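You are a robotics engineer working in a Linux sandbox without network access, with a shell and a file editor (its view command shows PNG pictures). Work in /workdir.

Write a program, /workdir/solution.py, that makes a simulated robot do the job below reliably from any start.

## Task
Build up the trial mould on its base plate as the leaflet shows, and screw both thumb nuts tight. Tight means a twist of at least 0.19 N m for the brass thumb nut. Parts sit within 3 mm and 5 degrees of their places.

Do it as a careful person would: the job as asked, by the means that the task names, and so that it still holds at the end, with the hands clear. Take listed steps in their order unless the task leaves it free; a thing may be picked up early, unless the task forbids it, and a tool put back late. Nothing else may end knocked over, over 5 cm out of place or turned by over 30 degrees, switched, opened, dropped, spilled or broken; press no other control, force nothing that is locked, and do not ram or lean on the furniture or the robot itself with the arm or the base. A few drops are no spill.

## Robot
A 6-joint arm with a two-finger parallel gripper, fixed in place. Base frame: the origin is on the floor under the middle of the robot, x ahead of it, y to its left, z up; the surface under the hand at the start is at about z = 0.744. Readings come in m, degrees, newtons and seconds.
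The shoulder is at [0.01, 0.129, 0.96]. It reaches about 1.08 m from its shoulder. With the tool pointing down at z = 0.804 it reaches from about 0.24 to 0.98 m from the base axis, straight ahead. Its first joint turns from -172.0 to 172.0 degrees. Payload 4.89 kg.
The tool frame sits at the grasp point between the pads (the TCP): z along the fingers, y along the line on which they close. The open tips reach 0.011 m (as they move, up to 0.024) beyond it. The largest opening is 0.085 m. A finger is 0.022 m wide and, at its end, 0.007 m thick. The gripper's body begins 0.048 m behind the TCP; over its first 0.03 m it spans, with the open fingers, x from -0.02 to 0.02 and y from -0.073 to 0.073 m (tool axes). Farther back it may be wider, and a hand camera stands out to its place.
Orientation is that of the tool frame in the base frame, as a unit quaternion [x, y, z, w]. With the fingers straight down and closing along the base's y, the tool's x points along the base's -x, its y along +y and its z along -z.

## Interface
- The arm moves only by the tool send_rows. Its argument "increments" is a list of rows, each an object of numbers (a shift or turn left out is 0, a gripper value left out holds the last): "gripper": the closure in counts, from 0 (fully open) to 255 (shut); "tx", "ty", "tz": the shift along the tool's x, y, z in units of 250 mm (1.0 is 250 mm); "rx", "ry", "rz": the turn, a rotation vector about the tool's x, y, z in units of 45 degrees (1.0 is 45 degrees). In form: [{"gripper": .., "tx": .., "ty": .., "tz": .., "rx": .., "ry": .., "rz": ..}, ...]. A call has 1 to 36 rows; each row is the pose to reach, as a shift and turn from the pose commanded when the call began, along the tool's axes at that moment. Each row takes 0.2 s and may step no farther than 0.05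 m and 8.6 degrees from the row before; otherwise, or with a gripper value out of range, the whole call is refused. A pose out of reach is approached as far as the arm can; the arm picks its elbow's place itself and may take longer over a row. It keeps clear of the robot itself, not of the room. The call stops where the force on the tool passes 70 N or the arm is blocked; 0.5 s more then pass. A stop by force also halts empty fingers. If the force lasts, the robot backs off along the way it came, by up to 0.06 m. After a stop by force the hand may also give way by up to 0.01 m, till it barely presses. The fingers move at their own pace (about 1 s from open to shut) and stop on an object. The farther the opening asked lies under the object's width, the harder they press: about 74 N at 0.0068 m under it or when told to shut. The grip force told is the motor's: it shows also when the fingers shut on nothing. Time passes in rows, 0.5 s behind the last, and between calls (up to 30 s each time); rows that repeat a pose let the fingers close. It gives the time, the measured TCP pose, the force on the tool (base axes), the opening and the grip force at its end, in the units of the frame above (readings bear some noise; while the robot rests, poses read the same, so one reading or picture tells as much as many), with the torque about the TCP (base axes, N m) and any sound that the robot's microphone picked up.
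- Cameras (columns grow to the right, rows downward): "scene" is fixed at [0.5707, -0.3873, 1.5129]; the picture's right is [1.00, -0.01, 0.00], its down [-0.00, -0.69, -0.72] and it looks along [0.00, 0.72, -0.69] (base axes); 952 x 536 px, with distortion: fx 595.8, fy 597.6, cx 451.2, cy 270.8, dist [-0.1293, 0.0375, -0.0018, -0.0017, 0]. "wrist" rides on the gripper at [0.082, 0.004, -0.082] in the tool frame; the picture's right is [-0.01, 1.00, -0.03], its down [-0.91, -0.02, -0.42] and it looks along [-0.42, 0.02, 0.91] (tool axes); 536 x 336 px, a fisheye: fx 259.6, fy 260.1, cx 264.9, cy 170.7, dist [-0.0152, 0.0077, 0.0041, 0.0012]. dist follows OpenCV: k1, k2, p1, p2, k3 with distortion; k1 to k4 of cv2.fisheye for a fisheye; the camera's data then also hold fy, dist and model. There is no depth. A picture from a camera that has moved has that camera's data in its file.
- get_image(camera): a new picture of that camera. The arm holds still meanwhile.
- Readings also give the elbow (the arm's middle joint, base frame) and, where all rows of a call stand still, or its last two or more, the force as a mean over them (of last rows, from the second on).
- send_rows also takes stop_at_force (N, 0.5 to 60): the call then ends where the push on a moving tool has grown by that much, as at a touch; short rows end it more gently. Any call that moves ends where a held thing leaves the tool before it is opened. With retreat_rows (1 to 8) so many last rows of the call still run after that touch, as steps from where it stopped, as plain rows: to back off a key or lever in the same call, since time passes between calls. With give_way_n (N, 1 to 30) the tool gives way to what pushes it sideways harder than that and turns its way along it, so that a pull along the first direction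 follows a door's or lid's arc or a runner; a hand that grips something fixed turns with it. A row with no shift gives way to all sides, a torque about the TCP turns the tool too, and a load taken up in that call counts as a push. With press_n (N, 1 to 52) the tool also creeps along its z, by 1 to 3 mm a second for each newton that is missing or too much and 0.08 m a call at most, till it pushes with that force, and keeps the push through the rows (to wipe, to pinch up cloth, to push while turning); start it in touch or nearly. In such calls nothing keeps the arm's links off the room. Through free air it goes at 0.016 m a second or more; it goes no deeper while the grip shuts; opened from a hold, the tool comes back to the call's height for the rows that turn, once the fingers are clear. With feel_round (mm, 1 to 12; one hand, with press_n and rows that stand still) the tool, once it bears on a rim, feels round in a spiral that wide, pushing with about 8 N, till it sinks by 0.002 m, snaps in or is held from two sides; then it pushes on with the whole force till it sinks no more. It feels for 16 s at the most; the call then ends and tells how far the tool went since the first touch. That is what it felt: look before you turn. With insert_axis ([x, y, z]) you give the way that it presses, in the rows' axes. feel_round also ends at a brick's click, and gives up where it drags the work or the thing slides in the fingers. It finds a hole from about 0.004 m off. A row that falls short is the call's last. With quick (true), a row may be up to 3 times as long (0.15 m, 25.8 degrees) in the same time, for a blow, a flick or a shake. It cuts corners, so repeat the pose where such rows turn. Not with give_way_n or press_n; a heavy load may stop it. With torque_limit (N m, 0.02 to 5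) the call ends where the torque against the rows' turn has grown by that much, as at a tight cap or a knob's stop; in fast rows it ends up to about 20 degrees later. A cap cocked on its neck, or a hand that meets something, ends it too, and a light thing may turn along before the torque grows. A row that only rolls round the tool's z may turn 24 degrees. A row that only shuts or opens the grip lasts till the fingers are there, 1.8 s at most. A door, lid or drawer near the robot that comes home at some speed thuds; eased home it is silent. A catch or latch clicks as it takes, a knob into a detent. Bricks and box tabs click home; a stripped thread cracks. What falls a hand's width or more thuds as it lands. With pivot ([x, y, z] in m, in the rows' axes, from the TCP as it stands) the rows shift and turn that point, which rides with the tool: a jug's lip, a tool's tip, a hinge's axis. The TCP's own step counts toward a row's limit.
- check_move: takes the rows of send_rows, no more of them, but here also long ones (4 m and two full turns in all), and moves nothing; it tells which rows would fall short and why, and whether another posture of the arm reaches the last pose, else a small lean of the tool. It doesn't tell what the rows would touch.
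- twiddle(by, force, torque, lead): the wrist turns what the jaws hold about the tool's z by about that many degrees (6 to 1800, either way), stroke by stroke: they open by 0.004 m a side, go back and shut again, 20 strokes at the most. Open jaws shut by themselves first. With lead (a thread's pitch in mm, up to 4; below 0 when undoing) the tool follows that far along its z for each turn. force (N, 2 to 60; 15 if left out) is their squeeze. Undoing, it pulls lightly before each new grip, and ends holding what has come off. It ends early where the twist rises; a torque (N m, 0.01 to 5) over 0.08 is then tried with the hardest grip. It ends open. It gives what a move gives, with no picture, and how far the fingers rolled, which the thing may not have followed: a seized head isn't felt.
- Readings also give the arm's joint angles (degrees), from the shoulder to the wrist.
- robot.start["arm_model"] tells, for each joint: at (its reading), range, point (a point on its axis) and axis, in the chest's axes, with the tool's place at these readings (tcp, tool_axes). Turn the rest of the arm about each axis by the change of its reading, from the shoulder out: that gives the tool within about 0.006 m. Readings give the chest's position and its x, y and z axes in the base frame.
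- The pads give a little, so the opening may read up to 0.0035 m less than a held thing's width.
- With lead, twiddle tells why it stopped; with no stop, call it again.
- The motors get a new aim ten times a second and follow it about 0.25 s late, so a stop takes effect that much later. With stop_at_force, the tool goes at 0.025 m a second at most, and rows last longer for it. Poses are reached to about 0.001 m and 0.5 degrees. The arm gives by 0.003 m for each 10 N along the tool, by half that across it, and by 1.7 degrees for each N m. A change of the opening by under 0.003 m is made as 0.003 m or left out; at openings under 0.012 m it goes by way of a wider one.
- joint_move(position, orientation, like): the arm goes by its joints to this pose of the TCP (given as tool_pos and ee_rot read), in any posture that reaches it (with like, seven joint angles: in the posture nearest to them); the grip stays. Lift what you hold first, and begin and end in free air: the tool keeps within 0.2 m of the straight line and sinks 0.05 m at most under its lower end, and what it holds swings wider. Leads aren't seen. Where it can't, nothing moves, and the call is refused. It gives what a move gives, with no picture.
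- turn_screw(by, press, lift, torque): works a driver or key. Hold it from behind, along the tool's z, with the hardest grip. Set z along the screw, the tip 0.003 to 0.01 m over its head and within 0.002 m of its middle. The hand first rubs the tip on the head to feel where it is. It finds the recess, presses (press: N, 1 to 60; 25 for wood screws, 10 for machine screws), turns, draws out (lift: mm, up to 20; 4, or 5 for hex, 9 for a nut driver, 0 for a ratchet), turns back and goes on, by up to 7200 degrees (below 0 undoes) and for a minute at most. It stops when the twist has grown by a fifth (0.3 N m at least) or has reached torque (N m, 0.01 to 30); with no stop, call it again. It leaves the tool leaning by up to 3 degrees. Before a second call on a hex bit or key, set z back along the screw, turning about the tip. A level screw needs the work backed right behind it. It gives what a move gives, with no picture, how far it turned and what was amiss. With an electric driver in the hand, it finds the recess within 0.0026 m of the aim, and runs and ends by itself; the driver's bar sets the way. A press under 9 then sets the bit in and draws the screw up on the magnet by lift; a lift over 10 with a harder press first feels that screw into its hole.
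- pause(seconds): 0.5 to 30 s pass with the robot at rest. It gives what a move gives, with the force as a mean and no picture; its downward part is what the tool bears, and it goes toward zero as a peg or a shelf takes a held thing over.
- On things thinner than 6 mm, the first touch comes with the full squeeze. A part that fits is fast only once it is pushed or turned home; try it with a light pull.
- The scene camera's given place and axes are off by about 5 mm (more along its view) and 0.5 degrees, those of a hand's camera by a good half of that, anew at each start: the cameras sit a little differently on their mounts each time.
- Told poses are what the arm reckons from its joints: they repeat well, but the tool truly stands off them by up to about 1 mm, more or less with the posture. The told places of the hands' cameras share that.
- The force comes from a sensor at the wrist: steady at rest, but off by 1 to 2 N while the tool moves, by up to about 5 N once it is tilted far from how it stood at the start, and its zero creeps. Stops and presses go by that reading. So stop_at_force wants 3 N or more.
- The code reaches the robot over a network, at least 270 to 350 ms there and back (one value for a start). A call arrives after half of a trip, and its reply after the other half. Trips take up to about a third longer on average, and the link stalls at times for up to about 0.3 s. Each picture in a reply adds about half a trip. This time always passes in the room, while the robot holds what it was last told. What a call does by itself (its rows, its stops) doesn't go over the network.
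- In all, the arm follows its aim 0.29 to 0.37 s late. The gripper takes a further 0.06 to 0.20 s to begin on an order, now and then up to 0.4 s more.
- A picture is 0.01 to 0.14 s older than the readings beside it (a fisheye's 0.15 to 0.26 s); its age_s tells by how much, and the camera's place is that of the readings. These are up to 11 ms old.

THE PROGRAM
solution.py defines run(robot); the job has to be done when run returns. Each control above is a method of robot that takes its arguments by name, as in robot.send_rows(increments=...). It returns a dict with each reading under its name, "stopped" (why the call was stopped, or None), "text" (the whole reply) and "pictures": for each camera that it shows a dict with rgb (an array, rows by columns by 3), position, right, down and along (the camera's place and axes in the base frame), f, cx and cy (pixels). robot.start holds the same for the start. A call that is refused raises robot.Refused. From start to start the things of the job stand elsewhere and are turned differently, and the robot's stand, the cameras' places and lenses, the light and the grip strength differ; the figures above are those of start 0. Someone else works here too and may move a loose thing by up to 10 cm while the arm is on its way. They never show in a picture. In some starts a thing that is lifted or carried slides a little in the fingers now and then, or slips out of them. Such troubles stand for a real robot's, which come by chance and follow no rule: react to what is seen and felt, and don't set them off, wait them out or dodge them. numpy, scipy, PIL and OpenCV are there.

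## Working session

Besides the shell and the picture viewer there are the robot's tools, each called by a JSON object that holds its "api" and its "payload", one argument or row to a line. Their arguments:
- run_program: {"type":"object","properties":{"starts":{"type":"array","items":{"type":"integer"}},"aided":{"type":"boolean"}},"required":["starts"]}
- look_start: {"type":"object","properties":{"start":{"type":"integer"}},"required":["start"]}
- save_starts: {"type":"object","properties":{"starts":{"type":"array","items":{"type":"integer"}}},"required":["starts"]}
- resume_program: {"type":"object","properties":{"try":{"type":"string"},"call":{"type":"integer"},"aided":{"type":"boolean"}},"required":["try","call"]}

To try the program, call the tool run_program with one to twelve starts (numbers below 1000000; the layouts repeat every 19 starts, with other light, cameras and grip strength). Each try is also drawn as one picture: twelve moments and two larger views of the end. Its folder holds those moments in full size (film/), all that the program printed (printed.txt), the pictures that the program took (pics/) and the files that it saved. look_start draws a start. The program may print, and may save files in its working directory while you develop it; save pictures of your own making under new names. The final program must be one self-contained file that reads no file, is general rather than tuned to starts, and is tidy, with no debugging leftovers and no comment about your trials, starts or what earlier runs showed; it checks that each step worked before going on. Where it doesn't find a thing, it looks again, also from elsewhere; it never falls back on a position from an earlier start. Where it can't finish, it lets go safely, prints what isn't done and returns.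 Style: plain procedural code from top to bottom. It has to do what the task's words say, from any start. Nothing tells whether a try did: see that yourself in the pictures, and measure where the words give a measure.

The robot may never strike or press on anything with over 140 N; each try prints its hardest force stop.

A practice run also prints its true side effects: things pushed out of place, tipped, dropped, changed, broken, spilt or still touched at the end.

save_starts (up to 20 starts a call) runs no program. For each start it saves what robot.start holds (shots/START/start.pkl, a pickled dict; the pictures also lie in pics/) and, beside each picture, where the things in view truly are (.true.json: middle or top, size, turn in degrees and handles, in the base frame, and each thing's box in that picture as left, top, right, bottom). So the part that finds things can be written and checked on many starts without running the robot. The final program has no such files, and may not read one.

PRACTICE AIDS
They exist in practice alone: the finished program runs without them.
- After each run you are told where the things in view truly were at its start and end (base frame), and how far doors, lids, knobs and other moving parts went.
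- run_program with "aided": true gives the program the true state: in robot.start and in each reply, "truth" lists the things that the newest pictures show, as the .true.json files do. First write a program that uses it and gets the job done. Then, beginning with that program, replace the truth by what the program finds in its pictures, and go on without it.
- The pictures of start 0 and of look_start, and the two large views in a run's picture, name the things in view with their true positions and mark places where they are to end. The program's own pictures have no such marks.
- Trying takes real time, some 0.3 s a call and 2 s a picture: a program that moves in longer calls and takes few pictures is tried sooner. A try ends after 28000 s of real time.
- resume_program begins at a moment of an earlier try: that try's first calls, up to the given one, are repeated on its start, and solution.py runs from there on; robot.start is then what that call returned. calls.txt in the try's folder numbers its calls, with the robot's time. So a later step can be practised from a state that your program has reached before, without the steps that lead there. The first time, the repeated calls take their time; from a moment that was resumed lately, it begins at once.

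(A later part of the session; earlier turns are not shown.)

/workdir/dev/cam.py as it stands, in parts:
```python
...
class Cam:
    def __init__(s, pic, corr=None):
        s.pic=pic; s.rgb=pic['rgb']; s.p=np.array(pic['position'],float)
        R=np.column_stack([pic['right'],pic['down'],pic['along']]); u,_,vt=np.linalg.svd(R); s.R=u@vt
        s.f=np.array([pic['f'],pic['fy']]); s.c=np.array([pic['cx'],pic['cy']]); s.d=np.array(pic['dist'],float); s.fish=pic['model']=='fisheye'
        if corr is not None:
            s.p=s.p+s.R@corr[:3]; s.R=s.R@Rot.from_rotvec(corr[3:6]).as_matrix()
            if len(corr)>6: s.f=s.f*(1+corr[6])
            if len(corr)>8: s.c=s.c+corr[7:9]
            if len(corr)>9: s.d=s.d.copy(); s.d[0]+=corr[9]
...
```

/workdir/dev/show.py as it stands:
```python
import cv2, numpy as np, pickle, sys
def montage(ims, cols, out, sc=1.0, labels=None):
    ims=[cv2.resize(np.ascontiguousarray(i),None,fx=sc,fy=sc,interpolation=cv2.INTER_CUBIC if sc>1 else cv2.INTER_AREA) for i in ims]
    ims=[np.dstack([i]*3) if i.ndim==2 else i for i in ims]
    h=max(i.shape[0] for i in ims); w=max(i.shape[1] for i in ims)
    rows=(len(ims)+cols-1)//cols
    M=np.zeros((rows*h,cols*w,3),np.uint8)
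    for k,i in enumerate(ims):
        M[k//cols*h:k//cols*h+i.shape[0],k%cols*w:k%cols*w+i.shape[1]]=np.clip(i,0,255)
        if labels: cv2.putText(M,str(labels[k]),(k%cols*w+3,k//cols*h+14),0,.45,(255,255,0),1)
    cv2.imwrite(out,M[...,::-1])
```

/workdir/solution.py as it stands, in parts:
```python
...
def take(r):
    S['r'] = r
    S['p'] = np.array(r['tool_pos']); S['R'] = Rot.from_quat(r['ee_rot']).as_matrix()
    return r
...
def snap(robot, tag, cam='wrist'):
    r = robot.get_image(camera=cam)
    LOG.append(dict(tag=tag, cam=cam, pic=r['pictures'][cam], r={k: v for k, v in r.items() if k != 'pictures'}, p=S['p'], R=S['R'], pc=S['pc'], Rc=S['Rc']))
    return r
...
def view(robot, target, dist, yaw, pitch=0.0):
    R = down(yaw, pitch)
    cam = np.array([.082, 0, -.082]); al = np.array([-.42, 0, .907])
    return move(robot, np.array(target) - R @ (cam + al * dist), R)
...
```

```bash
cd /workdir; d=$(ls -d runs/* | tail -1); python3 -c "
import pickle,numpy as np
from scipy.spatial.transform import Rotation as Rot
o=pickle.load(open('$d/steps.pkl','rb')); P=o[0][1]
import itertools
np.set_printoptions(precision=1,suppress=True,linewidth=250)
for t,g in itertools.groupby(o,key=lambda x:x[0]):
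    g=list(g); print(t)
    print((np.array([x[2] for x in g])-P).T*1000)
    if t in('yaw','again'): print(np.array([Rot.from_matrix(x[4]@o[0][3].T).as_rotvec(degrees=True) for x in g]).T)
"
```

```text
0
[[ 0.5]
 [-0.2]
 [ 0.1]]
step0
[[ 0.5  0.5  0.5  0.5  1.6  1.6  1.6  1.6  2.8  2.8  2.8  2.8  2.8  3.6  3.6  3.6  3.6  2.3  2.3  2.3  2.3  2.3  1.6  1.6  1.6  1.6  0.5  0.5  0.5  0.5]
 [-0.2 -0.2 -0.2 -0.2 -0.4 -0.4 -0.4 -0.4 -0.6 -0.6 -0.6 -0.6 -0.6 -0.5 -0.5 -0.5 -0.5 -0.4 -0.4 -0.4 -0.4 -0.4 -0.3 -0.3 -0.3 -0.3 -0.4 -0.4 -0.4 -0.4]
 [ 0.   0.   0.   0.  -0.1 -0.1 -0.1 -0.1 -0.1 -0.1 -0.1 -0.1 -0.1 -0.1 -0.1 -0.1 -0.1  0.   0.   0.   0.   0.  -0.2 -0.2 -0.2 -0.2  0.   0.   0.   0. ]]
step1
[[ 0.5  0.4  0.4  0.4  0.4  0.4  0.6  0.6  0.6  0.6 -0.4 -0.4 -0.3 -0.3 -0.3 -0.3 -0.3 -0.3 -0.3 -0.3  0.6  0.7  0.6  0.6  0.7  0.7  0.7  0.7  0.7  0.6]
 [-0.4  0.6  0.6  0.6  0.6  0.6  1.6  1.6  1.6  1.6  2.6  2.6  2.6  2.6  2.6  2.6  2.6  2.6  2.6  2.6  1.6  1.6  1.6  1.6  0.6  0.6  0.6  0.6  0.6 -0.5]
 [ 0.  -0.1 -0.1 -0.1 -0.1 -0.1 -0.2 -0.2 -0.2 -0.1 -0.1 -0.1 -0.1 -0.1 -0.1 -0.1 -0.1 -0.1 -0.1 -0.1 -0.3 -0.3 -0.3 -0.3 -0.2 -0.2 -0.2 -0.2 -0.2 -0.4]]
step2
[[ 0.6  0.6  0.7  0.8  0.7  0.8  0.8  0.8  0.8  0.8  0.8  0.8  0.6  0.6  0.6  0.6  0.6  0.6  0.7  0.7  0.7  0.7  0.7  0.7  0.7  0.7  0.7  0.7  0.6  0.6]
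 [-0.5 -0.5 -0.4 -0.4 -0.3 -0.3 -0.3 -0.5 -0.5 -0.5 -0.5 -0.5 -0.7 -0.7 -0.7 -0.7 -0.7 -0.7 -0.8 -0.8 -0.8 -0.8 -0.8 -0.5 -0.5 -0.5 -0.5 -0.5 -0.7 -0.7]
 [-0.4 -0.4  0.9  0.9  0.9  0.9  0.9  1.8  1.8  1.8  1.8  1.8  2.8  2.8  2.8  2.8  2.8  2.8  1.7  1.7  1.7  1.7  1.7  0.6  0.6  0.6  0.6  0.6 -0.3 -0.3]]
again
[[ 0.5 -0.3  0.5  0.1  0.6  0.6 -0.3 -0.3 -0.2  0.6  0.6  0.5]
 [-0.4 -0.4 -0.7  0.2  0.1 -0.2 -0.2 -0.3 -0.4 -0.2 -0.4 -0.1]
 [-0.5 -0.5 -0.4 -0.6  0.2  0.  -0.3 -0.5 -0.1 -0.4 -0.1 -0.5]]
[[-0.2 -0.2 -0.2 -0.2 -0.2 -0.2 -0.2 -0.2 -0.2 -0.2 -0.2 -0.2]
 [-0.1 -0.1 -0.1 -0.1 -0.1 -0.1 -0.1 -0.1 -0.1 -0.1 -0.1 -0.1]
 [ 0.   0.   0.   0.   0.   0.   0.   0.   0.   0.   0.   0. ]]
updown
[[ 0.6  0.7  0.7  0.7  1.6  1.5  1.4  1.5  1.6  2.9  2.6  2.8  2.8  3.   2.8]
 [-0.4 -0.5 -0.4 -0.3 -0.5 -0.5 -0.3 -0.3 -0.6 -0.5 -0.6 -0.4 -0.6  0.2  0.2]
 [-0.3 -0.3 -0.2 -0.2  0.  -0.2 -0.1 -0.3 -0.3 -0.3 -0.2 -0.5 -0.2 -0.2 -0.2]]
descend
[[  1.    0.9   1.1   0.9   0.9   1.1   0.8   1.    1.1   1.1   0.9   1.    1.1   1.    1.2]
 [  0.4   0.2   0.2   0.4   0.2   0.4   0.2   0.3   0.3   0.2   0.2   0.2   0.4   0.3   0.2]
 [ -0.4  -2.2  -4.3  -6.4  -8.3 -10.3 -12.3 -14.  -16.2 -17.9 -20.2 -22.3 -24.4 -26.1 -28.2]]
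yaw
[[0.9 0.9 0.9 0.9 0.9 0.9 1.  1.  1.  1.  1.  1.  1.  1.  1. ]
 [0.  0.  0.  0.  0.  0.  0.  0.  0.  0.  0.  0.  0.  0.  0. ]
 [0.  0.  0.  0.  0.  0.  0.  0.  0.  0.  0.  0.  0.  0.  0. ]]
[[-0.2 -0.2 -0.2 -0.2 -0.2 -0.2 -0.2 -0.2 -0.2 -0.2 -0.3 -0.3 -0.3 -0.3 -0.3]
 [-0.1 -0.1 -0.1 -0.1 -0.1 -0.1 -0.1 -0.1 -0.1 -0.1  0.1  0.1  0.1  0.1  0.1]
 [ 0.   0.   0.   0.5  0.5  0.5  1.   1.   1.   1.   1.5  1.5  1.5  2.   2. ]]
```

```bash
cd /workdir
mkdir -p src && cat > src/b_vision.py <<'EOF'
# ---------------------------------------------------------------- geometry

def rot(axis, degrees):
    return Rotation.from_euler(axis, degrees, degrees=True).as_matrix()


def rotvec(vector):
    return cv2.Rodrigues(np.asarray(vector, float))[0]


def frame(position, axes=np.eye(3)):
    pose = np.eye(4)
    pose[:3, :3], pose[:3, 3] = axes, position
    return pose


def apply(pose, points):
    return np.asarray(points, float) @ pose[:3, :3].T + pose[:3, 3]


def yaw_of(pose):
    return np.degrees(np.arctan2(pose[1, 0], pose[0, 0]))


def wrap(degrees, period=360.0):
    return (degrees + period / 2) % period - period / 2


# ---------------------------------------------------------------- cameras

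def make_view(picture, opening=None):
    """A picture with its camera's data; opening is that of the fingers, for the wrist camera."""
    u, _, vt = np.linalg.svd(np.column_stack([picture["right"], picture["down"], picture["along"]]))
    return {"rgb": np.ascontiguousarray(picture["rgb"], np.uint8),
            "told": frame(1000 * np.asarray(picture["position"], float), u @ vt),
            "f": np.array([picture["f"], picture.get("fy", picture["f"])]),
            "c": np.array([picture["cx"], picture["cy"]]),
            "dist": np.append(picture.get("dist", []), np.zeros(5)),
            "fisheye": picture.get("model") == "fisheye",
            "opening": opening}


def camera_pose(view):
    return view["told"] if view["opening"] is None else view["told"] @ STATE["camera_fix"]


def tool_pose(view):
    return view["told"] @ inv(STATE["mount"])


def to_pixels(view, points):
    """Pixels of points that are given in the camera's frame."""
    k = view["dist"]
    if view["fisheye"]:
        r = np.hypot(points[..., 0], points[..., 1]) + 1e-9
        t = np.arctan2(r, points[..., 2])
        t2 = t * t
        bent = t * (1 + t2 * (k[0] + t2 * (k[1] + t2 * (k[2] + t2 * k[3]))))
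        flat = points[..., :2] * (np.where(t < FISHEYE_HALF_ANGLE, bent, t + 2) / r)[..., None]
    else:
        depth = np.maximum(points[..., 2], 1.0)
        x, y = points[..., 0] / depth, points[..., 1] / depth
        r2 = np.minimum(x * x + y * y, 1.5)
        a = 1 + r2 * (k[0] + r2 * (k[1] + r2 * k[4]))
        flat = np.stack([x * a + 2 * k[2] * x * y + k[3] * (r2 + 2 * x * x),
                         y * a + 2 * k[3] * x * y + k[2] * (r2 + 2 * y * y)], -1)
    return flat * view["f"] + view["c"]


def project(view, points):
    return to_pixels(view, apply(inv(camera_pose(view)), points))


def in_picture(view, pixels, margin=3):
    rows, cols = view["rgb"].shape[:2]
    return ((pixels[..., 0] > margin) & (pixels[..., 0] < cols - 1 - margin)
            & (pixels[..., 1] > margin) & (pixels[..., 1] < rows - 1 - margin))


def sample(image, pixels):
    grid = np.clip(pixels, -10, 5000).astype(np.float32)
    if grid.ndim == 2:
        return cv2.remap(image, grid[None], None, cv2.INTER_LINEAR)[0]
    return cv2.remap(image, grid, None, cv2.INTER_LINEAR)


# ---------------------------------------------------------------- shapes and their outlines

def tip_reach(opening):
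    """How far the finger tips stand beyond the TCP."""
    return float(np.interp(opening, [6, 18, 35, 52, 69, 85], [24.0, 23.9, 23.0, 20.4, 16.4, 10.8]))


def finger_shape(opening, grow):
    tip, half, boxes = tip_reach(opening), opening / 2, []
    for side in (-1, 1):
        for half_x, inner, outer, near, far in ((11, half, half + 8, tip - 40, tip),
                                                (8, half, half + 15, tip - 50, tip - 5),
                                                (20, half + 1, half + 38, -75, tip - 38)):
            boxes.append((0, side * (inner + outer) / 2, half_x + grow, (outer - inner) / 2 + grow, near, far + grow))
    return {"boxes": boxes}


def hidden_by(shape, points, eye):
    """Which points the shape hides from the eye, all in the shape's frame."""
    way = eye - points
    way = np.where(np.abs(way) < 1e-6, 1e-6, way)
    least = 0.6 / norm(way, axis=-1)
    hidden = np.zeros(points.shape[:-1], bool)
    for x, y, half_x, half_y, low, high in shape.get("boxes", []):
        a = ([x - half_x, y - half_y, low] - points) / way
        b = ([x + half_x, y + half_y, high] - points) / way
        hidden |= np.maximum(a, b).min(-1) - np.maximum(np.minimum(a, b).max(-1), 0) > least
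    flat = (way[..., :2] ** 2).sum(-1)
    for x, y, r_low, r_high, low, high in shape.get("cones", []):
        off = points[..., :2] - [x, y]
        mid = -(off * way[..., :2]).sum(-1) / flat
        half = np.sqrt(np.maximum(mid ** 2 - ((off ** 2).sum(-1) - (min(r_low, r_high) - 0.05) ** 2) / flat, 0))
        a, b = (low - points[..., 2]) / way[..., 2], (high - points[..., 2]) / way[..., 2]
        enter = np.maximum(np.maximum(mid - half, np.minimum(a, b)), 0)
        hidden |= np.minimum(mid + half, np.maximum(a, b)) - enter > least
    return hidden


def line_edge(a, b, weight):
    a, b = np.asarray(a, float), np.asarray(b, float)
    count = int(np.clip(norm(b - a) / 2.5, 2, 24))
    along = (np.arange(count) + 1.0) / (count + 1)
    return a + along[:, None] * (b - a), np.tile((b - a) / norm(b - a), (count, 1)), np.full(count, float(weight))


def circle_edge(x, y, z, radius, weight):
    count = 16 if radius < 7.5 else 32
    angle = (np.arange(count) + 0.5) * 2 * np.pi / count
    c, s, zero = np.cos(angle), np.sin(angle), np.zeros(count)
    return np.column_stack([x + radius * c, y + radius * s, z + zero]), np.column_stack([-s, c, zero]), weight + zero


def box_edges(box, eye):
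    """The edges of the faces in view. A face seen at a grazing angle blurs its edges, which then count little."""
    x, y, half_x, half_y, low, high = box
    centre, half = np.array([x, y, (low + high) / 2]), np.array([half_x, half_y, (high - low) / 2])
    edges = []
    for i, j, k in ((0, 1, 2), (1, 2, 0), (2, 0, 1)):
        for sj in (-1, 1):
            for sk in (-1, 1):
                middle, along = centre.copy(), np.eye(3)[i] * half[i]
                middle[[j, k]] += sj * half[j], sk * half[k]
                way = (eye - middle) / norm(eye - middle) ** 2
                spans = (2 * half[k] * sj * way[j], 2 * half[j] * sk * way[k])
                if max(spans) > 0:
                    grazing = any(0 < span < 0.011 for span in spans)
                    edges.append(line_edge(middle - along, middle + along, 0.15 if grazing else 0.7))
    return edges


def cone_edges(cone, eye):
    x, y, r_low, r_high, low, high = cone
    edges = [circle_edge(x, y, high, r_high, 1.0), circle_edge(x, y, low, r_low, 0.5)]
    toward, distance = np.arctan2(eye[1] - y, eye[0] - x), np.hypot(eye[1] - y, eye[0] - x)
    ratio = (r_low + (r_high - r_low) * (eye[2] - low) / (high - low)) / max(distance, 1e-6)
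    if abs(ratio) < 1:
        for angle in (toward - np.arccos(ratio), toward + np.arccos(ratio)):
            c, s = np.cos(angle), np.sin(angle)
            edges.append(line_edge([x + r_low * c, y + r_low * s, low], [x + r_high * c, y + r_high * s, high], 1.0))
    return edges


def outline(shape, eye):
    """Points, tangents and weights of the shape's edges that the eye sees, in the shape's frame."""
    edges = []
    for box in shape.get("boxes", []):
        edges += box_edges(box, eye)
    for cone in shape.get("cones", []):
        edges += cone_edges(cone, eye)
    for x, y, z, radius in shape.get("holes", []):
        edges.append(circle_edge(x, y, z, radius, 1.5))
    points, tangents, weights = (np.concatenate(column) for column in zip(*edges))
    seen = ~hidden_by(shape, points, eye)
    return points[seen], tangents[seen], weights[seen]


def visible_outline(view, shape, pose, others=()):
    """The outline less what the fingers and the other (shape, pose) pairs hide; also its pixels and their normals."""
    eye = camera_pose(view)[:3, 3]
    points, tangents, weights = outline(shape, apply(inv(pose), eye))
    world = apply(pose, points)
    pixels = project(view, world)
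    step = project(view, apply(pose, points + 0.1 * tangents)) - pixels
    seen = in_picture(view, pixels) & (norm(step, axis=1) > 0.01) & (norm(step, axis=1) < 5)
    covers = list(others)
    if view["opening"] is not None:
        covers.append((finger_shape(view["opening"], 1.0), tool_pose(view)))
    for cover, where in covers:
        seen &= ~hidden_by(cover, apply(inv(where), world), apply(inv(where), eye))
    normals = step[seen][:, ::-1] * [1, -1] / norm(step[seen], axis=1)[:, None]
    return points[seen], weights[seen], pixels[seen], normals


# ---------------------------------------------------------------- fitting shapes to pictures

def smooth_image(view):
    if "smooth" not in view:
        view["smooth"] = cv2.GaussianBlur(255 * (view["rgb"].astype(np.float32) / 255) ** 0.8, (0, 0), 0.6)
    return view["smooth"]


def nearest_edges(view, pixels, normals, reach):
    """For each pixel the offset along its normal to the likeliest edge, and that edge's strength from 0 to 1."""
    steps = np.arange(-reach - 1.0, reach + 1.01, 0.5)
    line = pixels[:, None] + steps[None, :, None] * normals[:, None]
    beside = 0.7 * (normals[:, ::-1] * [1, -1])[:, None]
    profile = sum(sample(smooth_image(view), line + k * beside) for k in (-1, 0, 1)) / 3
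    slope = norm(profile[:, 2:] - profile[:, :-2], axis=2)
    before, middle, after, at = slope[:, :-2], slope[:, 1:-1], slope[:, 2:], steps[2:-2]
    strength = middle ** 2 / (middle ** 2 + EDGE_CONTRAST ** 2)
    merit = (middle >= before) & (middle > after)
    merit = merit * strength * middle ** 0.5 * np.exp(-0.8 * (at / reach) ** 2)
    pick = np.arange(len(pixels)), merit.argmax(1)
    bend = np.minimum(before[pick] - 2 * middle[pick] + after[pick], -1e-6)
    offsets = at[pick[1]] + 0.5 * np.clip(0.5 * (before[pick] - after[pick]) / bend, -0.5, 0.5)
    return offsets, strength[pick] * (merit[pick] > 0)


def match_edges(view, shape, pose, reach, others=()):
    points, weights, pixels, normals = visible_outline(view, shape, pose, others)
    if len(points) < 4:
        return None
    offsets, strength = nearest_edges(view, pixels, normals, reach)
    return {"view": view, "points": points, "normals": normals, "found": pixels + offsets[:, None] * normals,
            "offsets": offsets, "weights": weights, "strength": strength}


def edge_errors(match, to_camera, scale=1.0):
    pixels = to_pixels(match["view"], apply(to_camera, match["points"] * scale))
    return np.clip(((pixels - match["found"]) * match["normals"]).sum(1), -30, 30)


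def solve(errors, weights, values, spread, tolerance):
    """Robust Gauss-Newton steps. spread is how far each value may be expected from zero; 0 holds it there."""
    free = np.flatnonzero(spread)
    now = errors(values)
    slopes = np.column_stack([(errors(values + 1e-4 * spread[i] * np.eye(len(values))[i]) - now) * 1e4 for i in free])
    slopes[np.abs(slopes).max(1) > 1e4] = 0
    change = np.zeros(len(free))
    for widen in (3, 2, 1.4, 1, 1):
        trust = weights / (1 + ((now + slopes @ change) / (widen * tolerance)) ** 2) ** 2
        normal = slopes.T @ (slopes * trust[:, None]) + np.eye(len(free))
        change = -np.linalg.solve(normal, slopes.T @ (trust * now) + values[free] / spread[free])
    values = values.copy()
    values[free] += change * spread[free]
    return values


def agreement(matches):
    """The share of the outline that lies on edges in the pictures."""
    if not matches:
        return 0.0
    hit = sum((m["weights"] * m["strength"] * np.exp(-0.5 * (m["offsets"] / 0.8) ** 2)).sum() for m in matches)
    return float(hit / (sum(m["weights"].sum() for m in matches) + 2))


def fit_pose(views, shape, guess, spread, reaches=(5, 3, 2, 2), others=(), axes=np.eye(3)):
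    """Moves the shape onto its edges in the views. spread: shifts (mm) and turns (degrees) allowed along axes."""
    spread = np.concatenate([spread[:3], np.radians(spread[3:])])
    values = np.zeros(6)

    def moved(v):
        return frame(guess[:3, 3] + axes @ v[:3], rotvec(axes @ v[3:]) @ guess[:3, :3])

    def matched(reach):
        return [m for m in (match_edges(view, shape, moved(values), reach, others) for view in views) if m]

    for reach in reaches:
        matches = matched(reach)
        if not matches:
            return guess, 0.0
        backs = [inv(camera_pose(m["view"])) for m in matches]
        values = solve(lambda v: np.concatenate([edge_errors(m, b @ moved(v)) for m, b in zip(matches, backs)]),
                       np.concatenate([m["weights"] * m["strength"] for m in matches]), values, spread, 0.4 * reach)
    return moved(values), agreement(matched(2))


EOF
cat > dev/hdr.py <<'EOF'
import sys, pickle, json, time
sys.path.insert(0,'/workdir/dev')
import cv2, numpy as np
from numpy.linalg import inv, norm
from scipy.spatial.transform import Rotation
from show import montage
np.set_printoptions(precision=2,suppress=True,linewidth=200)
STATE={'camera_fix':np.eye(4)}; FISHEYE_HALF_ANGLE=1.0; EDGE_CONTRAST=7.0
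exec(open('/workdir/src/b_vision.py').read())
def overlay(view, items, sc=4, pad=12):
    px=[visible_outline(view,s,p)[2] for s,p in items]; px=np.concatenate(px)
    if not len(px): return np.zeros((10,10,3),np.uint8)
    x0,y0=np.maximum(px.min(0).astype(int)-pad,0); x1,y1=px.max(0).astype(int)+pad
    im=cv2.resize(view['rgb'][y0:y1,x0:x1],None,fx=sc,fy=sc,interpolation=cv2.INTER_CUBIC)
    im=(255*(im/255.)**.75).astype(np.uint8)
    for p in px: cv2.circle(im,tuple(np.round(((p-[x0,y0]+.5)*sc-.5)*8).astype(int)),6,(255,0,255),-1,cv2.LINE_AA,3)
    return im
EOF
cat > dev/ba1.py <<'EOF'
from hdr import *
L=pickle.load(open('runs/002_start0/log.pkl','rb')); L2=pickle.load(open('runs/003_start0/log.pkl','rb'))
st=pickle.load(open('shots/0/start.pkl','rb'))
STATE['mount']=inv(frame(np.array(st['tool_pos'])*1000,Rotation.from_quat(st['ee_rot']).as_matrix()))@make_view(st['pictures']['wrist'])['told']
V=[make_view(l['pic'],85) for l in L+L2 if l['tag'] in('base','stud')]
D=dict(hx=117,hy=40.5,t=14.5,bx=107.7,by=31.1,br=4.5,bz=.5,px=53,pr=4,ph=66,sx=81.7,sy=16.3,sr=4,sh=98,dr=4,dh=10)
def prims(d):
    o=[({'boxes':[(0,0,d['hx'],d['hy'],-d['t'],0)]})]
    return {'boxes':[(0,0,d['hx'],d['hy'],-d['t'],0)],'holes':[(a*d['bx'],b*d['by'],d['bz'],d['br']) for a in(-1,1) for b in (-1,1)],
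      'cones':[c for a in(-1,1) for c in [(a*d['px'],0,d['pr'],d['pr'],0,d['ph']),(a*d['sx'],-a*d['sy'],d['sr'],d['sr'],0,d['sh']),(a*d['sx'],a*d['sy'],d['dr'],d['dr'],0,d['dh'])]]}
def measure(V,prims,D,pose,pspread,cal=False,reaches=(8,6,4,3,2,2,2),fixed=()):
    keys=list(D); D=dict(D)
    for it,reach in enumerate(reaches):
        sh=prims(D); M=[m for m in (match_edges(v,sh,pose,reach) for v in V) if m]
        for m in M:
            eye=apply(inv(pose),camera_pose(m['view'])[:3,3]); J=[]
            for k in keys:
                q=outline(prims({**D,k:D[k]+1e-4}),eye)[0]
                i=((m['points'][:,None]-q[None])**2).sum(2).argmin(1); j=(q[i]-m['points'])*1e4; j[norm(j,axis=1)>20]=0; J.append(j)
            m['J']=np.array(J); m['p0']=m['points']
        fix=STATE['camera_fix']
        def err(v):
            P=frame(pose[:3,3]+v[:3],rotvec(v[3:6])@pose[:3,:3]); F=fix@frame(v[6:9],rotvec(v[9:12])); o=[]
            for m in M:
                m['points']=m['p0']+np.tensordot(v[12:],m['J'],1); o.append(edge_errors(m,inv(m['view']['told']@F)@P))
            return np.concatenate(o)
        sp=np.r_[pspread[:3],np.radians(pspread[3:]),[3*cal]*3,[.006*cal]*3,[0 if (k in fixed or it<2) else 2 for k in keys]]
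        v=solve(err,np.concatenate([m['weights']*m['strength'] for m in M]),np.zeros(len(sp)),sp,.4*reach)
        pose=frame(pose[:3,3]+v[:3],rotvec(v[3:6])@pose[:3,:3]); STATE['camera_fix']=fix@frame(v[6:9],rotvec(v[9:12]))
        for k,x in zip(keys,v[12:]): D[k]+=x
    print('agree %.2f'%agreement(M),pose[:3,3],Rotation.from_matrix(pose[:3,:3]).as_euler('xyz',degrees=True),{k:round(float(x),2) for k,x in D.items()})
    return pose,D
if __name__=='__main__':
    for VV in (V[:6],V[6:],V):
        STATE['camera_fix']=np.eye(4)
        pose,D2=measure(VV,prims,D,frame([554.1,394.4,758.3],rot('z',-46.05)),[5,5,5,1,1,3],True)
        F=STATE['camera_fix']; print('fix',F[:3,3],Rotation.from_matrix(F[:3,:3]).as_rotvec(degrees=True))
    for v in V:
        p,a=fit_pose([v],prims(D2),pose,[3,3,3,0,0,2]); print(tool_pose(v)[:3,3],p[:3,3]-pose[:3,3],round(yaw_of(p)-yaw_of(pose),2),round(a,2))
    pickle.dump((STATE,pose,D2),open('dev/cal0.pkl','wb'))
    montage([overlay(V[i],[(prims(D2),pose)],3) for i in (1,6)],2,'v/a.png')
EOF
python3 dev/ba1.py
```

```text
agree 0.79 [555.64 394.26 758.89] [ -0.23   0.06 -45.9 ] {'hx': 120.45, 'hy': 43.57, 't': 1.76, 'bx': 110.56, 'by': 31.61, 'br': 4.89, 'bz': 2.16, 'px': 54.56, 'pr': 3.9, 'ph': 70.18, 'sx': 84.14, 'sy': 16.87, 'sr': 3.97, 'sh': 102.63, 'dr': 2.63, 'dh': 12.88}
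fix [-1.67  0.12 -9.56] [-0.21 -0.05 -0.2 ]
agree 0.80 [555.83 394.07 760.39] [ -0.2    0.05 -46.07] {'hx': 117.98, 'hy': 42.68, 't': 0.87, 'bx': 108.5, 'by': 30.98, 'br': 4.93, 'bz': 2.05, 'px': 53.69, 'pr': 3.95, 'ph': 67.29, 'sx': 82.6, 'sy': 16.53, 'sr': 3.95, 'sh': 100.48, 'dr': 2.81, 'dh': 12.39}
fix [-1.26  0.01 -5.08] [-0.34 -0.17 -0.03]
agree 0.79 [555.82 394.04 760.13] [ -0.2    0.05 -46.1 ] {'hx': 117.95, 'hy': 42.65, 't': 1.4, 'bx': 108.42, 'by': 30.97, 'br': 4.87, 'bz': 1.99, 'px': 53.64, 'pr': 3.93, 'ph': 67.42, 'sx': 82.57, 'sy': 16.53, 'sr': 3.94, 'sh': 100.25, 'dr': 2.72, 'dh': 12.35}
fix [-1.23 -0.04 -4.82] [-0.33 -0.18 -0.  ]
[536.02 359.95 922.63] [ 0.11  0.09 -0.26] -0.08 0.75
[578.55 402.01 894.06] [ 0.09  0.23 -0.96] 0.01 0.82
[580.53 359.23 924.  ] [-0.09 -0.16  0.16] -0.05 0.82
[535.57 404.14 922.5 ] [-0.12  0.08 -0.05] 0.03 0.81
[573.7  408.66 923.03] [-0.18  0.06 -0.12] 0.01 0.78
[527.12 381.57 923.05] [ 0.06 -0.17 -0.14] -0.0 0.75
[583.53 422.57 869.21] [-0.08  0.05  0.06] 0.05 0.81
[552.38 396.18 905.05] [-0.05  0.12 -0.01] -0.03 0.84
[553.53 395.23 905.68] [0.1  0.04 0.2 ] -0.03 0.81
[566.97 376.28 903.71] [ 0.18 -0.01  0.22] 0.0 0.8
[536.5  432.11 880.1 ] [-0.08 -0.11  0.07] 0.02 0.85
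[554.6  424.07 895.66] [0.09 0.08 0.02] 0.03 0.81
[553.51 424.8  895.54] [-0.04 -0.08 -0.02] 0.0 0.78
[618.05 384.27 913.89] [-0.01  0.    0.37] -0.03 0.75
[555.49 485.31 821.68] [ 0.07 -0.02  0.12] -0.02 0.75
[537.27 483.41 834.09] [-0.02  0.06 -0.02] 0.02 0.75
```

View /workdir/v/a.png

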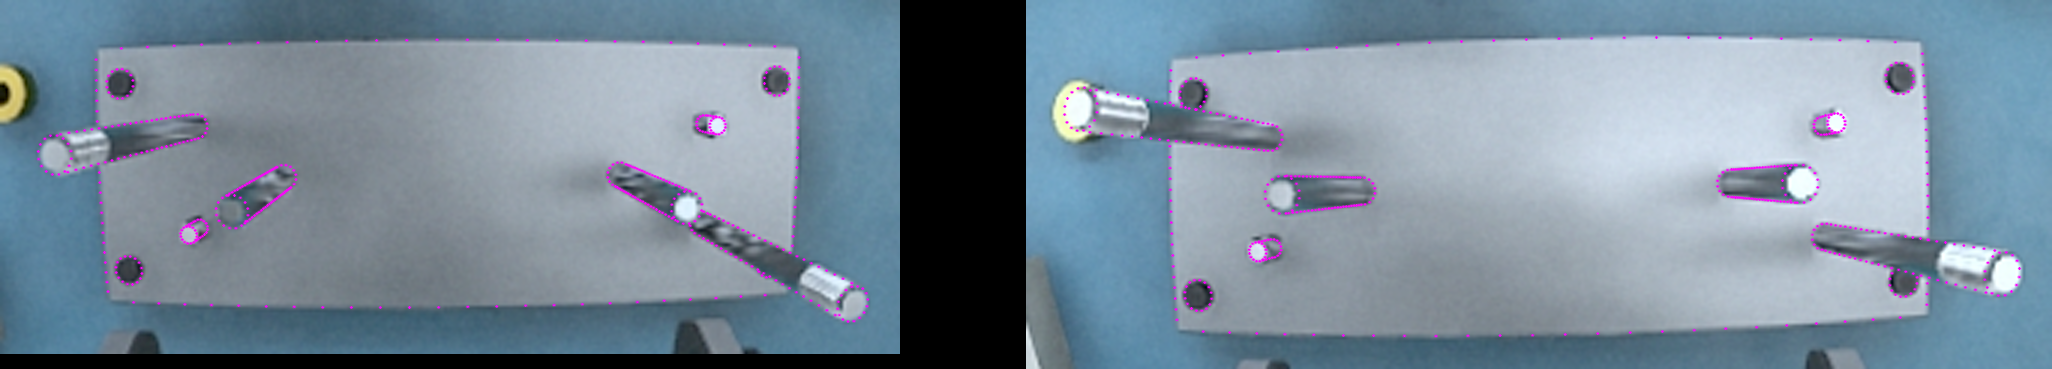

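```bash
cd /workdir && cat > dev/ba2.py <<'EOF'
from ba1 import *
S0,pose,D=pickle.load(open('dev/cal0.pkl','rb')); STATE.update(S0); D['t']=16
FV=V+[make_view(l['pic'],18.2) for l in L2 if l['tag']=='fingers']*4
def pads(w,d): 
    t=tip_reach(w)+d[0]
    return {'boxes':[(0,s*(w/2+d[1]+(6.5+d[2])/2),11+d[3],(6.5+d[2])/2,t-37.5,t) for s in(-1,1)]}
ims=[]
for v in (FV[0],FV[3],FV[7],FV[14],FV[-1]):
    w=v['opening']; u=dict(v); u['told']=camera_pose(v); u['opening']=None
    T=tool_pose(v); p,a=fit_pose([u],pads(w,[0,0,0,0]),T,[4,4,4,0,0,0],reaches=(6,4,3,2,2))
    print(w,(inv(T)@p)[:3,3],a); ims.append(overlay(u,[(pads(w,[0,0,0,0]),p)],4))
montage([ims[0],ims[-1]],2,'v/a.png')
# intrinsics test
sh=prims(D)
for free in (0,1):
  fix=S0['camera_fix']; x=np.zeros(17); f0=V[0]['f'].copy(); c0=V[0]['c'].copy(); d0=V[0]['dist'].copy()
  M=[match_edges(v,sh,pose,2) for v in V]
  def err(v):
    P=frame(pose[:3,3]+v[:3],rotvec(v[3:6])@pose[:3,:3]); F=fix@frame(v[6:9],rotvec(v[9:12])); o=[]
    for m in M:
        m['view']=dict(m['view'],f=f0*(1+v[13]),c=c0+v[14:16],dist=d0+np.eye(len(d0))[0]*v[16]); o.append(edge_errors(m,inv(m['view']['told']@F)@P,1+v[12]))
    return np.concatenate(o)
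  sp=np.r_[5,5,5,.02,.02,.02,5,5,5,.01,.01,.01,.05,np.array([.02,3,3,.02])*free]
  W=np.concatenate([m['weights']*m['strength'] for m in M])
  for i in range(3): x=solve(err,W,x,sp,.8)
  print(np.round(x*1000,1), (W*np.minimum(err(x)**2,.5)).sum()/W.sum())
EOF
python3 dev/ba2.py
```

```text
85 [0.53 0.04 0.19] 0.6528924393143491
85 [0.46 0.07 0.24] 0.6287160872272906
85 [0.15 0.03 0.62] 0.6554100051256985
85 [0.14 0.04 0.63] 0.6423363794526041
18.2 [ 1.21  0.07 -0.51] 0.6047096108578248
[  13.    23.9  -19.3    0.4   -0.3   -0.4   20.8  -32.6 -105.1   -0.2   -0.1    0.4    0.5    0.     0.     0.     0. ] 0.17508711712016667
[  11.1   25.7  -45.3    0.3   -0.2   -0.1  -46.7   53.3 -329.2   -2.4   -1.7    0.1    0.9    0.4 -472.5  633.4    1.3] 0.1747636768480046
```

View /workdir/v/a.png

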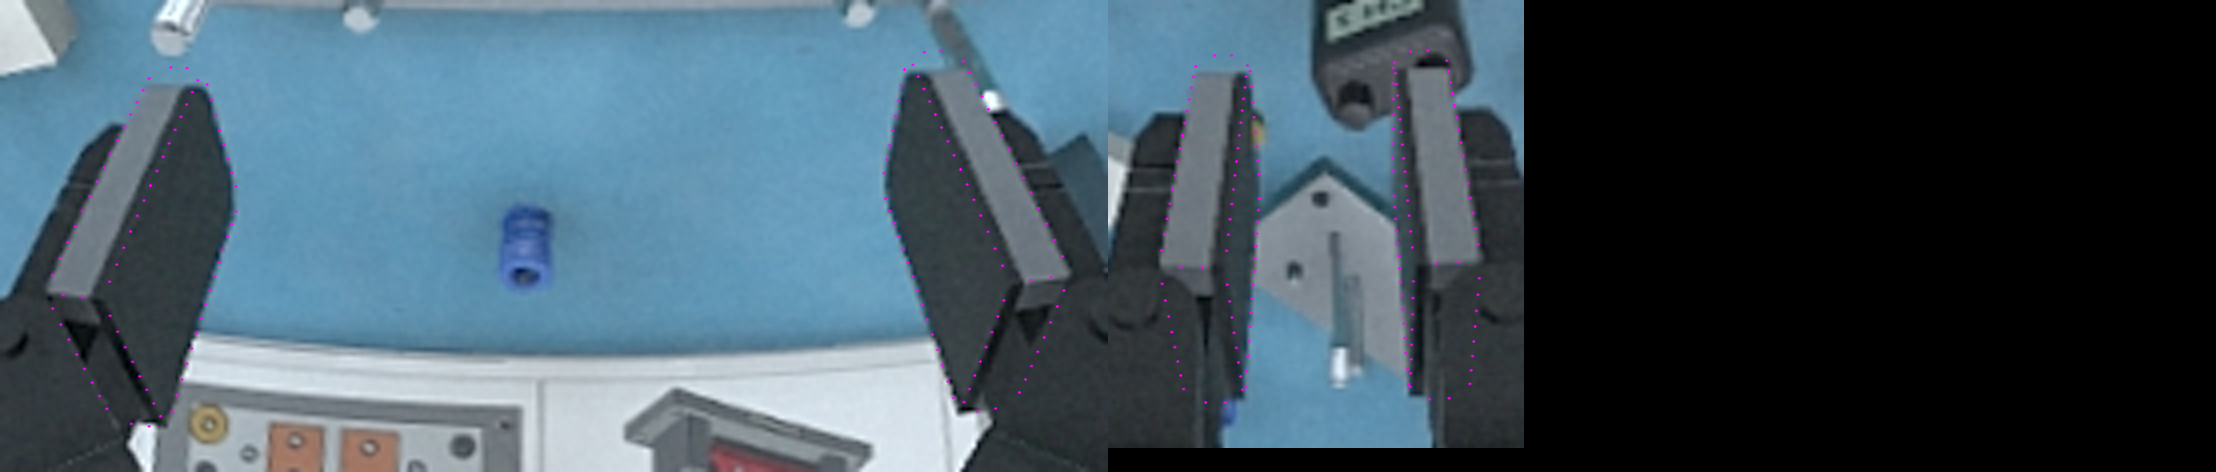

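```bash
cd /workdir && cat > dev/ba3.py <<'EOF'
from ba1 import *
S0,pose,D=pickle.load(open('dev/cal0.pkl','rb')); STATE.update(S0)
A=[make_view(l['pic'],85) for l in L+L2 if l['cam']=='wrist' and l['tag'] not in('step','settle','fingers')]
Z=744.3
def near(c,n=7):
    W=[v for v in A if in_picture(v,project(v,np.array([c])),30)[0]]
    return sorted(W,key=lambda v:norm(v['told'][:3,3]-c))[:n]
pm=(-1,1)
jobs={
'ej':([362,584],-37,dict(hx=65,hy=26,t=12.4,px=53.6,pr=4.6,ex=23.5,ey=12,er=7.2),lambda d:{'boxes':[(0,0,d['hx'],d['hy'],0,d['t'])],'holes':[(a*d['px'],0,d['t'],d['pr']) for a in pm]+[(a*d['ex'],b*d['ey'],d['t'],d['er']) for a in pm for b in pm]}),
'ret':([447,707],40,dict(hx=65,hy=26,t=10.3,px=53.6,pr=4.6,ex=23.5,ey=12,er=4.6),lambda d:{'boxes':[(0,0,d['hx'],d['hy'],0,d['t'])],'holes':[(a*d['px'],0,d['t'],d['pr']) for a in pm]+[(a*d['ex'],b*d['ey'],d['t'],d['er']) for a in pm for b in pm]}),
'core':([313,488],132,dict(hx=95,hy=30,t=20.6,px=53.6,pr=4.6,ex=23,ey=12,er=4.6,ez=10,sx=82.6,sy=16.5,sr=4.6,lr=5),lambda d:{'boxes':[(0,0,d['hx'],d['hy'],0,d['t'])],'holes':[(a*d['px'],0,d['t'],d['pr']) for a in pm]+[(a*d['sx'],-a*d['sy'],d['t'],d['sr']) for a in pm]+[(a*d['sx'],a*d['sy'],d['t'],d['lr']) for a in pm]}),
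'corefloor':([313,488],132,dict(t=20.6,px=53.6,pr=4.6,ex=23,ey=12,er=4.6,ez=10),lambda d:{'holes':[(a*d['px'],0,d['t'],d['pr']) for a in pm]+[(a*d['ex'],b*d['ey'],d['ez'],d['er']) for a in pm for b in pm]}),
'riser':([520,302],56,dict(hx=12.4,hy=30,t=61,y=16.5,r1=4.6,r2=4.6),lambda d:{'boxes':[(0,0,d['hx'],d['hy'],0,d['t'])],'holes':[(0,d['y'],d['t'],d['r1']),(0,-d['y'],d['t'],d['r2'])]}),
'ins':([706,144],73,dict(hx=17.5,hy=22.7,t=21.7,y=12,r1=4.6,x=0),lambda d:{'boxes':[(0,0,d['hx'],d['hy'],0,d['t'])],'holes':[(d['x'],a*d['y'],d['t'],d['r1']) for a in pm]}),
'collar':([646,259],0,dict(R=10.2,t=10.3,r=4.6),lambda d:{'cones':[(0,0,d['R'],d['R'],0,d['t'])],'holes':[(0,0,d['t'],d['r'])]}),
'nut':([754,187],0,dict(R=13,t=11,r=4.6),lambda d:{'cones':[(0,0,d['R'],d['R'],0,d['t'])],'holes':[(0,0,d['t'],d['r'])]}),
'spring':([677,478],0,dict(R=8.8,t=27,r=4.6),lambda d:{'cones':[(0,0,d['R'],d['R'],0,d['t'])],'holes':[(0,0,d['t'],d['r'])]}),
'leader':([888,296],0,dict(r0=5,z0=12,r1=7.7,z1=16,r2=6,z2=42,r3=4.2,t=49.5),lambda d:{'cones':[(0,0,d['r0'],d['r0'],0,d['z0']),(0,0,d['r1'],d['r1'],d['z0'],d['z1']),(0,0,d['r2'],d['r2'],d['z1'],d['z2']),(0,0,d['r2'],d['r3'],d['z2'],d['t'])]}),
'pin':([766,263],0,dict(r2=4,z2=82,r3=3,t=86.6),lambda d:{'cones':[(0,0,d['r2'],d['r2'],22,d['z2']),(0,0,d['r2'],d['r3'],d['z2'],d['t'])]}),
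'rack':([811,236],-31,dict(hx=110,hy=20,t=20,d=35,R=7.2,r=5.3),lambda d:{'boxes':[(0,0,d['hx'],d['hy'],0,d['t'])],'holes':[((i-2.5)*d['d'],0,d['t'],d['R'] if i<4 else d['r']) for i in range(6)],'cones':[((i-2.5)*d['d'],0,4,4,20,84) for i in range(4)]}),
}
ims=[]
for k,(c,yaw,d,f) in jobs.items():
    W=near(np.r_[c,Z+15]); print(k,end=' ')
    p,d=measure(W,f,d,frame([*c,Z],rot('z',yaw)),[5,5,0,0,0,3*(yaw!=0)],reaches=(6,4,3,2,2,2))
    im=overlay(W[0],[(f(d),p)],5); s=min(1,450/im.shape[1],330/im.shape[0]); ims.append(cv2.resize(im,None,fx=s,fy=s,interpolation=cv2.INTER_AREA))
montage(ims,4,'v/a.png')
for i in range(0,19,2):
    t=json.load(open(f'shots/{i}/pics/000_scene.true.json'))['things']; P=np.array([x['centre'] for x in t if x['name']=='ejector pin'])*1000
    s=[x['size'][0] for x in t if 'silver' in x['name']][0]/.19; print(i,round(s,3),round(norm(P[0]-P[-1])/3/s,2),[round(1000*(x['foot_top_z'][0]-t[0]['foot_top_z'][0])) for x in t if x['name']=='ejector pin'][0],end='; ')
EOF
python3 dev/ba3.py
```

```text
ej agree 0.89 [362.07 584.43 744.3 ] [  0.     0.   -37.44] {'hx': 64.95, 'hy': 25.68, 't': 11.82, 'px': 53.68, 'pr': 4.3, 'ex': 23.78, 'ey': 12.37, 'er': 7.14}
ret agree 0.92 [447.29 706.22 744.3 ] [ 0.    0.   40.07] {'hx': 64.67, 'hy': 25.6, 't': 10.32, 'px': 53.47, 'pr': 4.15, 'ex': 23.66, 'ey': 12.37, 'er': 4.34}
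core agree 0.90 [313.67 487.59 744.3 ] [  0.     0.   131.43] {'hx': 95.09, 'hy': 30.01, 't': 20.58, 'px': 53.68, 'pr': 4.45, 'ex': 23.0, 'ey': 12.0, 'er': 4.6, 'ez': 10.0, 'sx': 82.58, 'sy': 16.52, 'sr': 4.05, 'lr': 4.98}
corefloor agree 0.95 [313.72 487.52 744.3 ] [  0.     0.   131.42] {'t': 20.68, 'px': 53.65, 'pr': 4.46, 'ex': 23.74, 'ey': 12.36, 'er': 4.49, 'ez': 10.36}
riser agree 0.88 [519.64 301.37 744.3 ] [ 0.    0.   56.18] {'hx': 12.18, 'hy': 29.7, 't': 60.57, 'y': 16.49, 'r1': 4.43, 'r2': 4.4}
ins agree 0.85 [705.12 143.69 744.3 ] [ 0.    0.   72.88] {'hx': 17.36, 'hy': 22.67, 't': 20.85, 'y': 12.43, 'r1': 4.57, 'x': -0.01}
collar agree 0.87 [646.26 258.14 744.3 ] [0. 0. 0.] {'R': 10.02, 't': 9.91, 'r': 4.08}
nut agree 0.82 [752.6  187.64 744.3 ] [0. 0. 0.] {'R': 12.81, 't': 15.71, 'r': 4.18}
spring agree 0.75 [677.28 477.24 744.3 ] [0. 0. 0.] {'R': 9.1, 't': 26.09, 'r': 4.58}
leader agree 0.69 [887.57 294.85 744.3 ] [0. 0. 0.] {'r0': 4.67, 'z0': 13.77, 'r1': 7.65, 'z1': 13.75, 'r2': 6.12, 'z2': 41.73, 'r3': 4.24, 't': 48.77}
pin agree 0.69 [765.97 261.96 744.3 ] [0. 0. 0.] {'r2': 4.08, 'z2': 82.3, 'r3': 3.0, 't': 86.21}
rack agree 0.66 [811.23 234.95 744.3 ] [  0.    0.  -30.8] {'hx': 110.65, 'hy': 22.73, 't': 19.93, 'd': 35.2, 'R': 7.12, 'r': 3.26}
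0 1.0 34.99 12; 2 0.953 35.36 11; 4 0.979 35.11 11; 6 0.958 35.23 11; 8 0.895 35.36 10; 10 1.026 35.15 11; 12 0.921 34.94 10; 14 1.011 35.5 11; 16 0.974 35.08 11; 18 0.958 34.95 11; 
```

View /workdir/v/a.png

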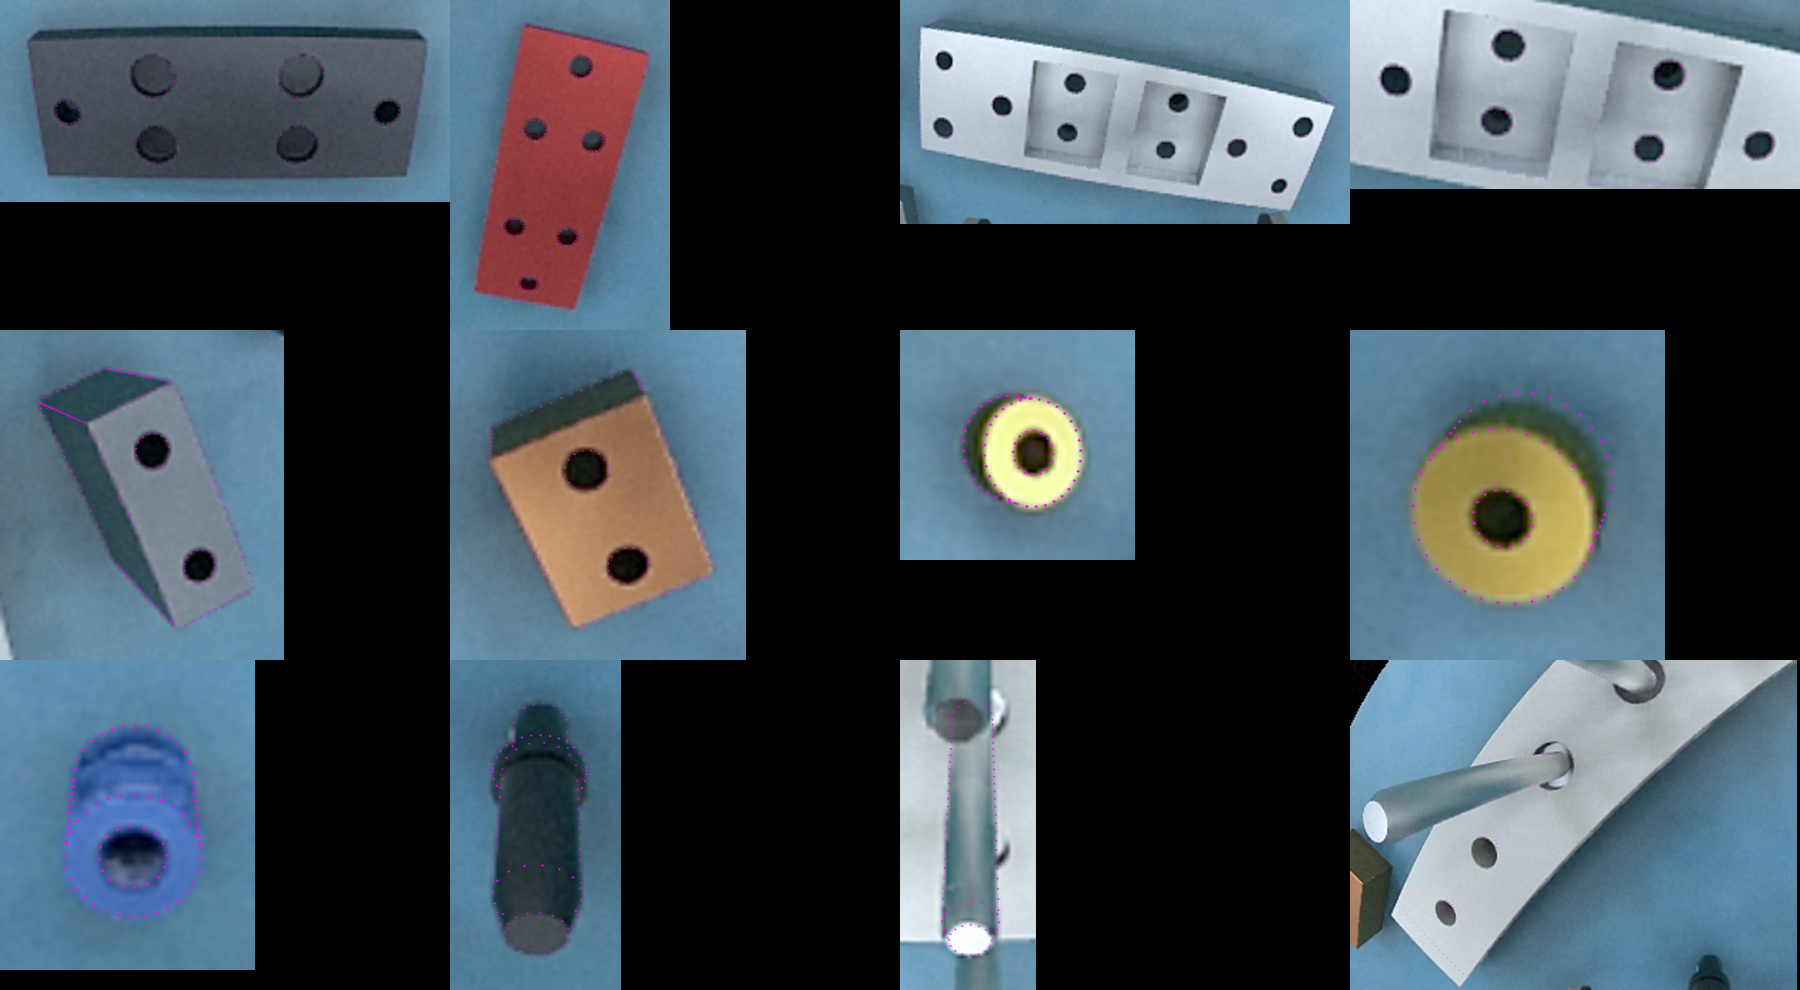

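```bash
cd /workdir
cat > dev/ba4.py <<'EOF'
exec(open('dev/ba3.py').read().split('jobs={')[0])
jobs={
'nut':([752.6,187.6],0,dict(R=12.9,t=16,r=4.2,h=6,r0=8),lambda d:{'cones':[(0,0,d['R'],d['R'],d['h'],d['t']),(0,0,d['r0'],d['r0'],0,d['h'])],'holes':[(0,0,d['t'],d['r'])]}),
'rack':([811,235],-30.8,dict(x0=-110,x1=122,hy=22.7,t=20,R=7.2,r=5.2,a=57,b=92),lambda d:{'boxes':[((d['x0']+d['x1'])/2,0,(d['x1']-d['x0'])/2,d['hy'],0,d['t'])],'holes':[((i-2.5)*35.1,0,d['t'],d['R']) for i in range(4)]+[(d[k],0,d['t'],d['r']) for k in 'ab'],'cones':[((i-2.5)*35.1,0,4,4,20,84) for i in range(4)]}),
}
for k,(c,yaw,d,f) in jobs.items():
    W=near(np.r_[c,Z+15],9); print(k,end=' ')
    p,d=measure(W,f,d,frame([*c,Z],rot('z',yaw)),[5,5,0,0,0,3*(yaw!=0)],reaches=(3,3,8,6,4,3,2,2,2))
EOF
python3 -c "import sys; sys.path.insert(0,'dev'); exec(open('dev/ba4.py').read())"
```

```text
nut agree 0.81 [752.57 187.59 744.3 ] [0. 0. 0.] {'R': 12.78, 't': 15.73, 'r': 4.15, 'h': 15.75, 'r0': 4.1}
rack agree 0.76 [811.16 234.93 744.3 ] [  0.     0.   -30.82] {'x0': -116.92, 'x1': 119.98, 'hy': 22.71, 't': 19.88, 'R': 7.12, 'r': 5.38, 'a': 56.57, 'b': 91.42}
```

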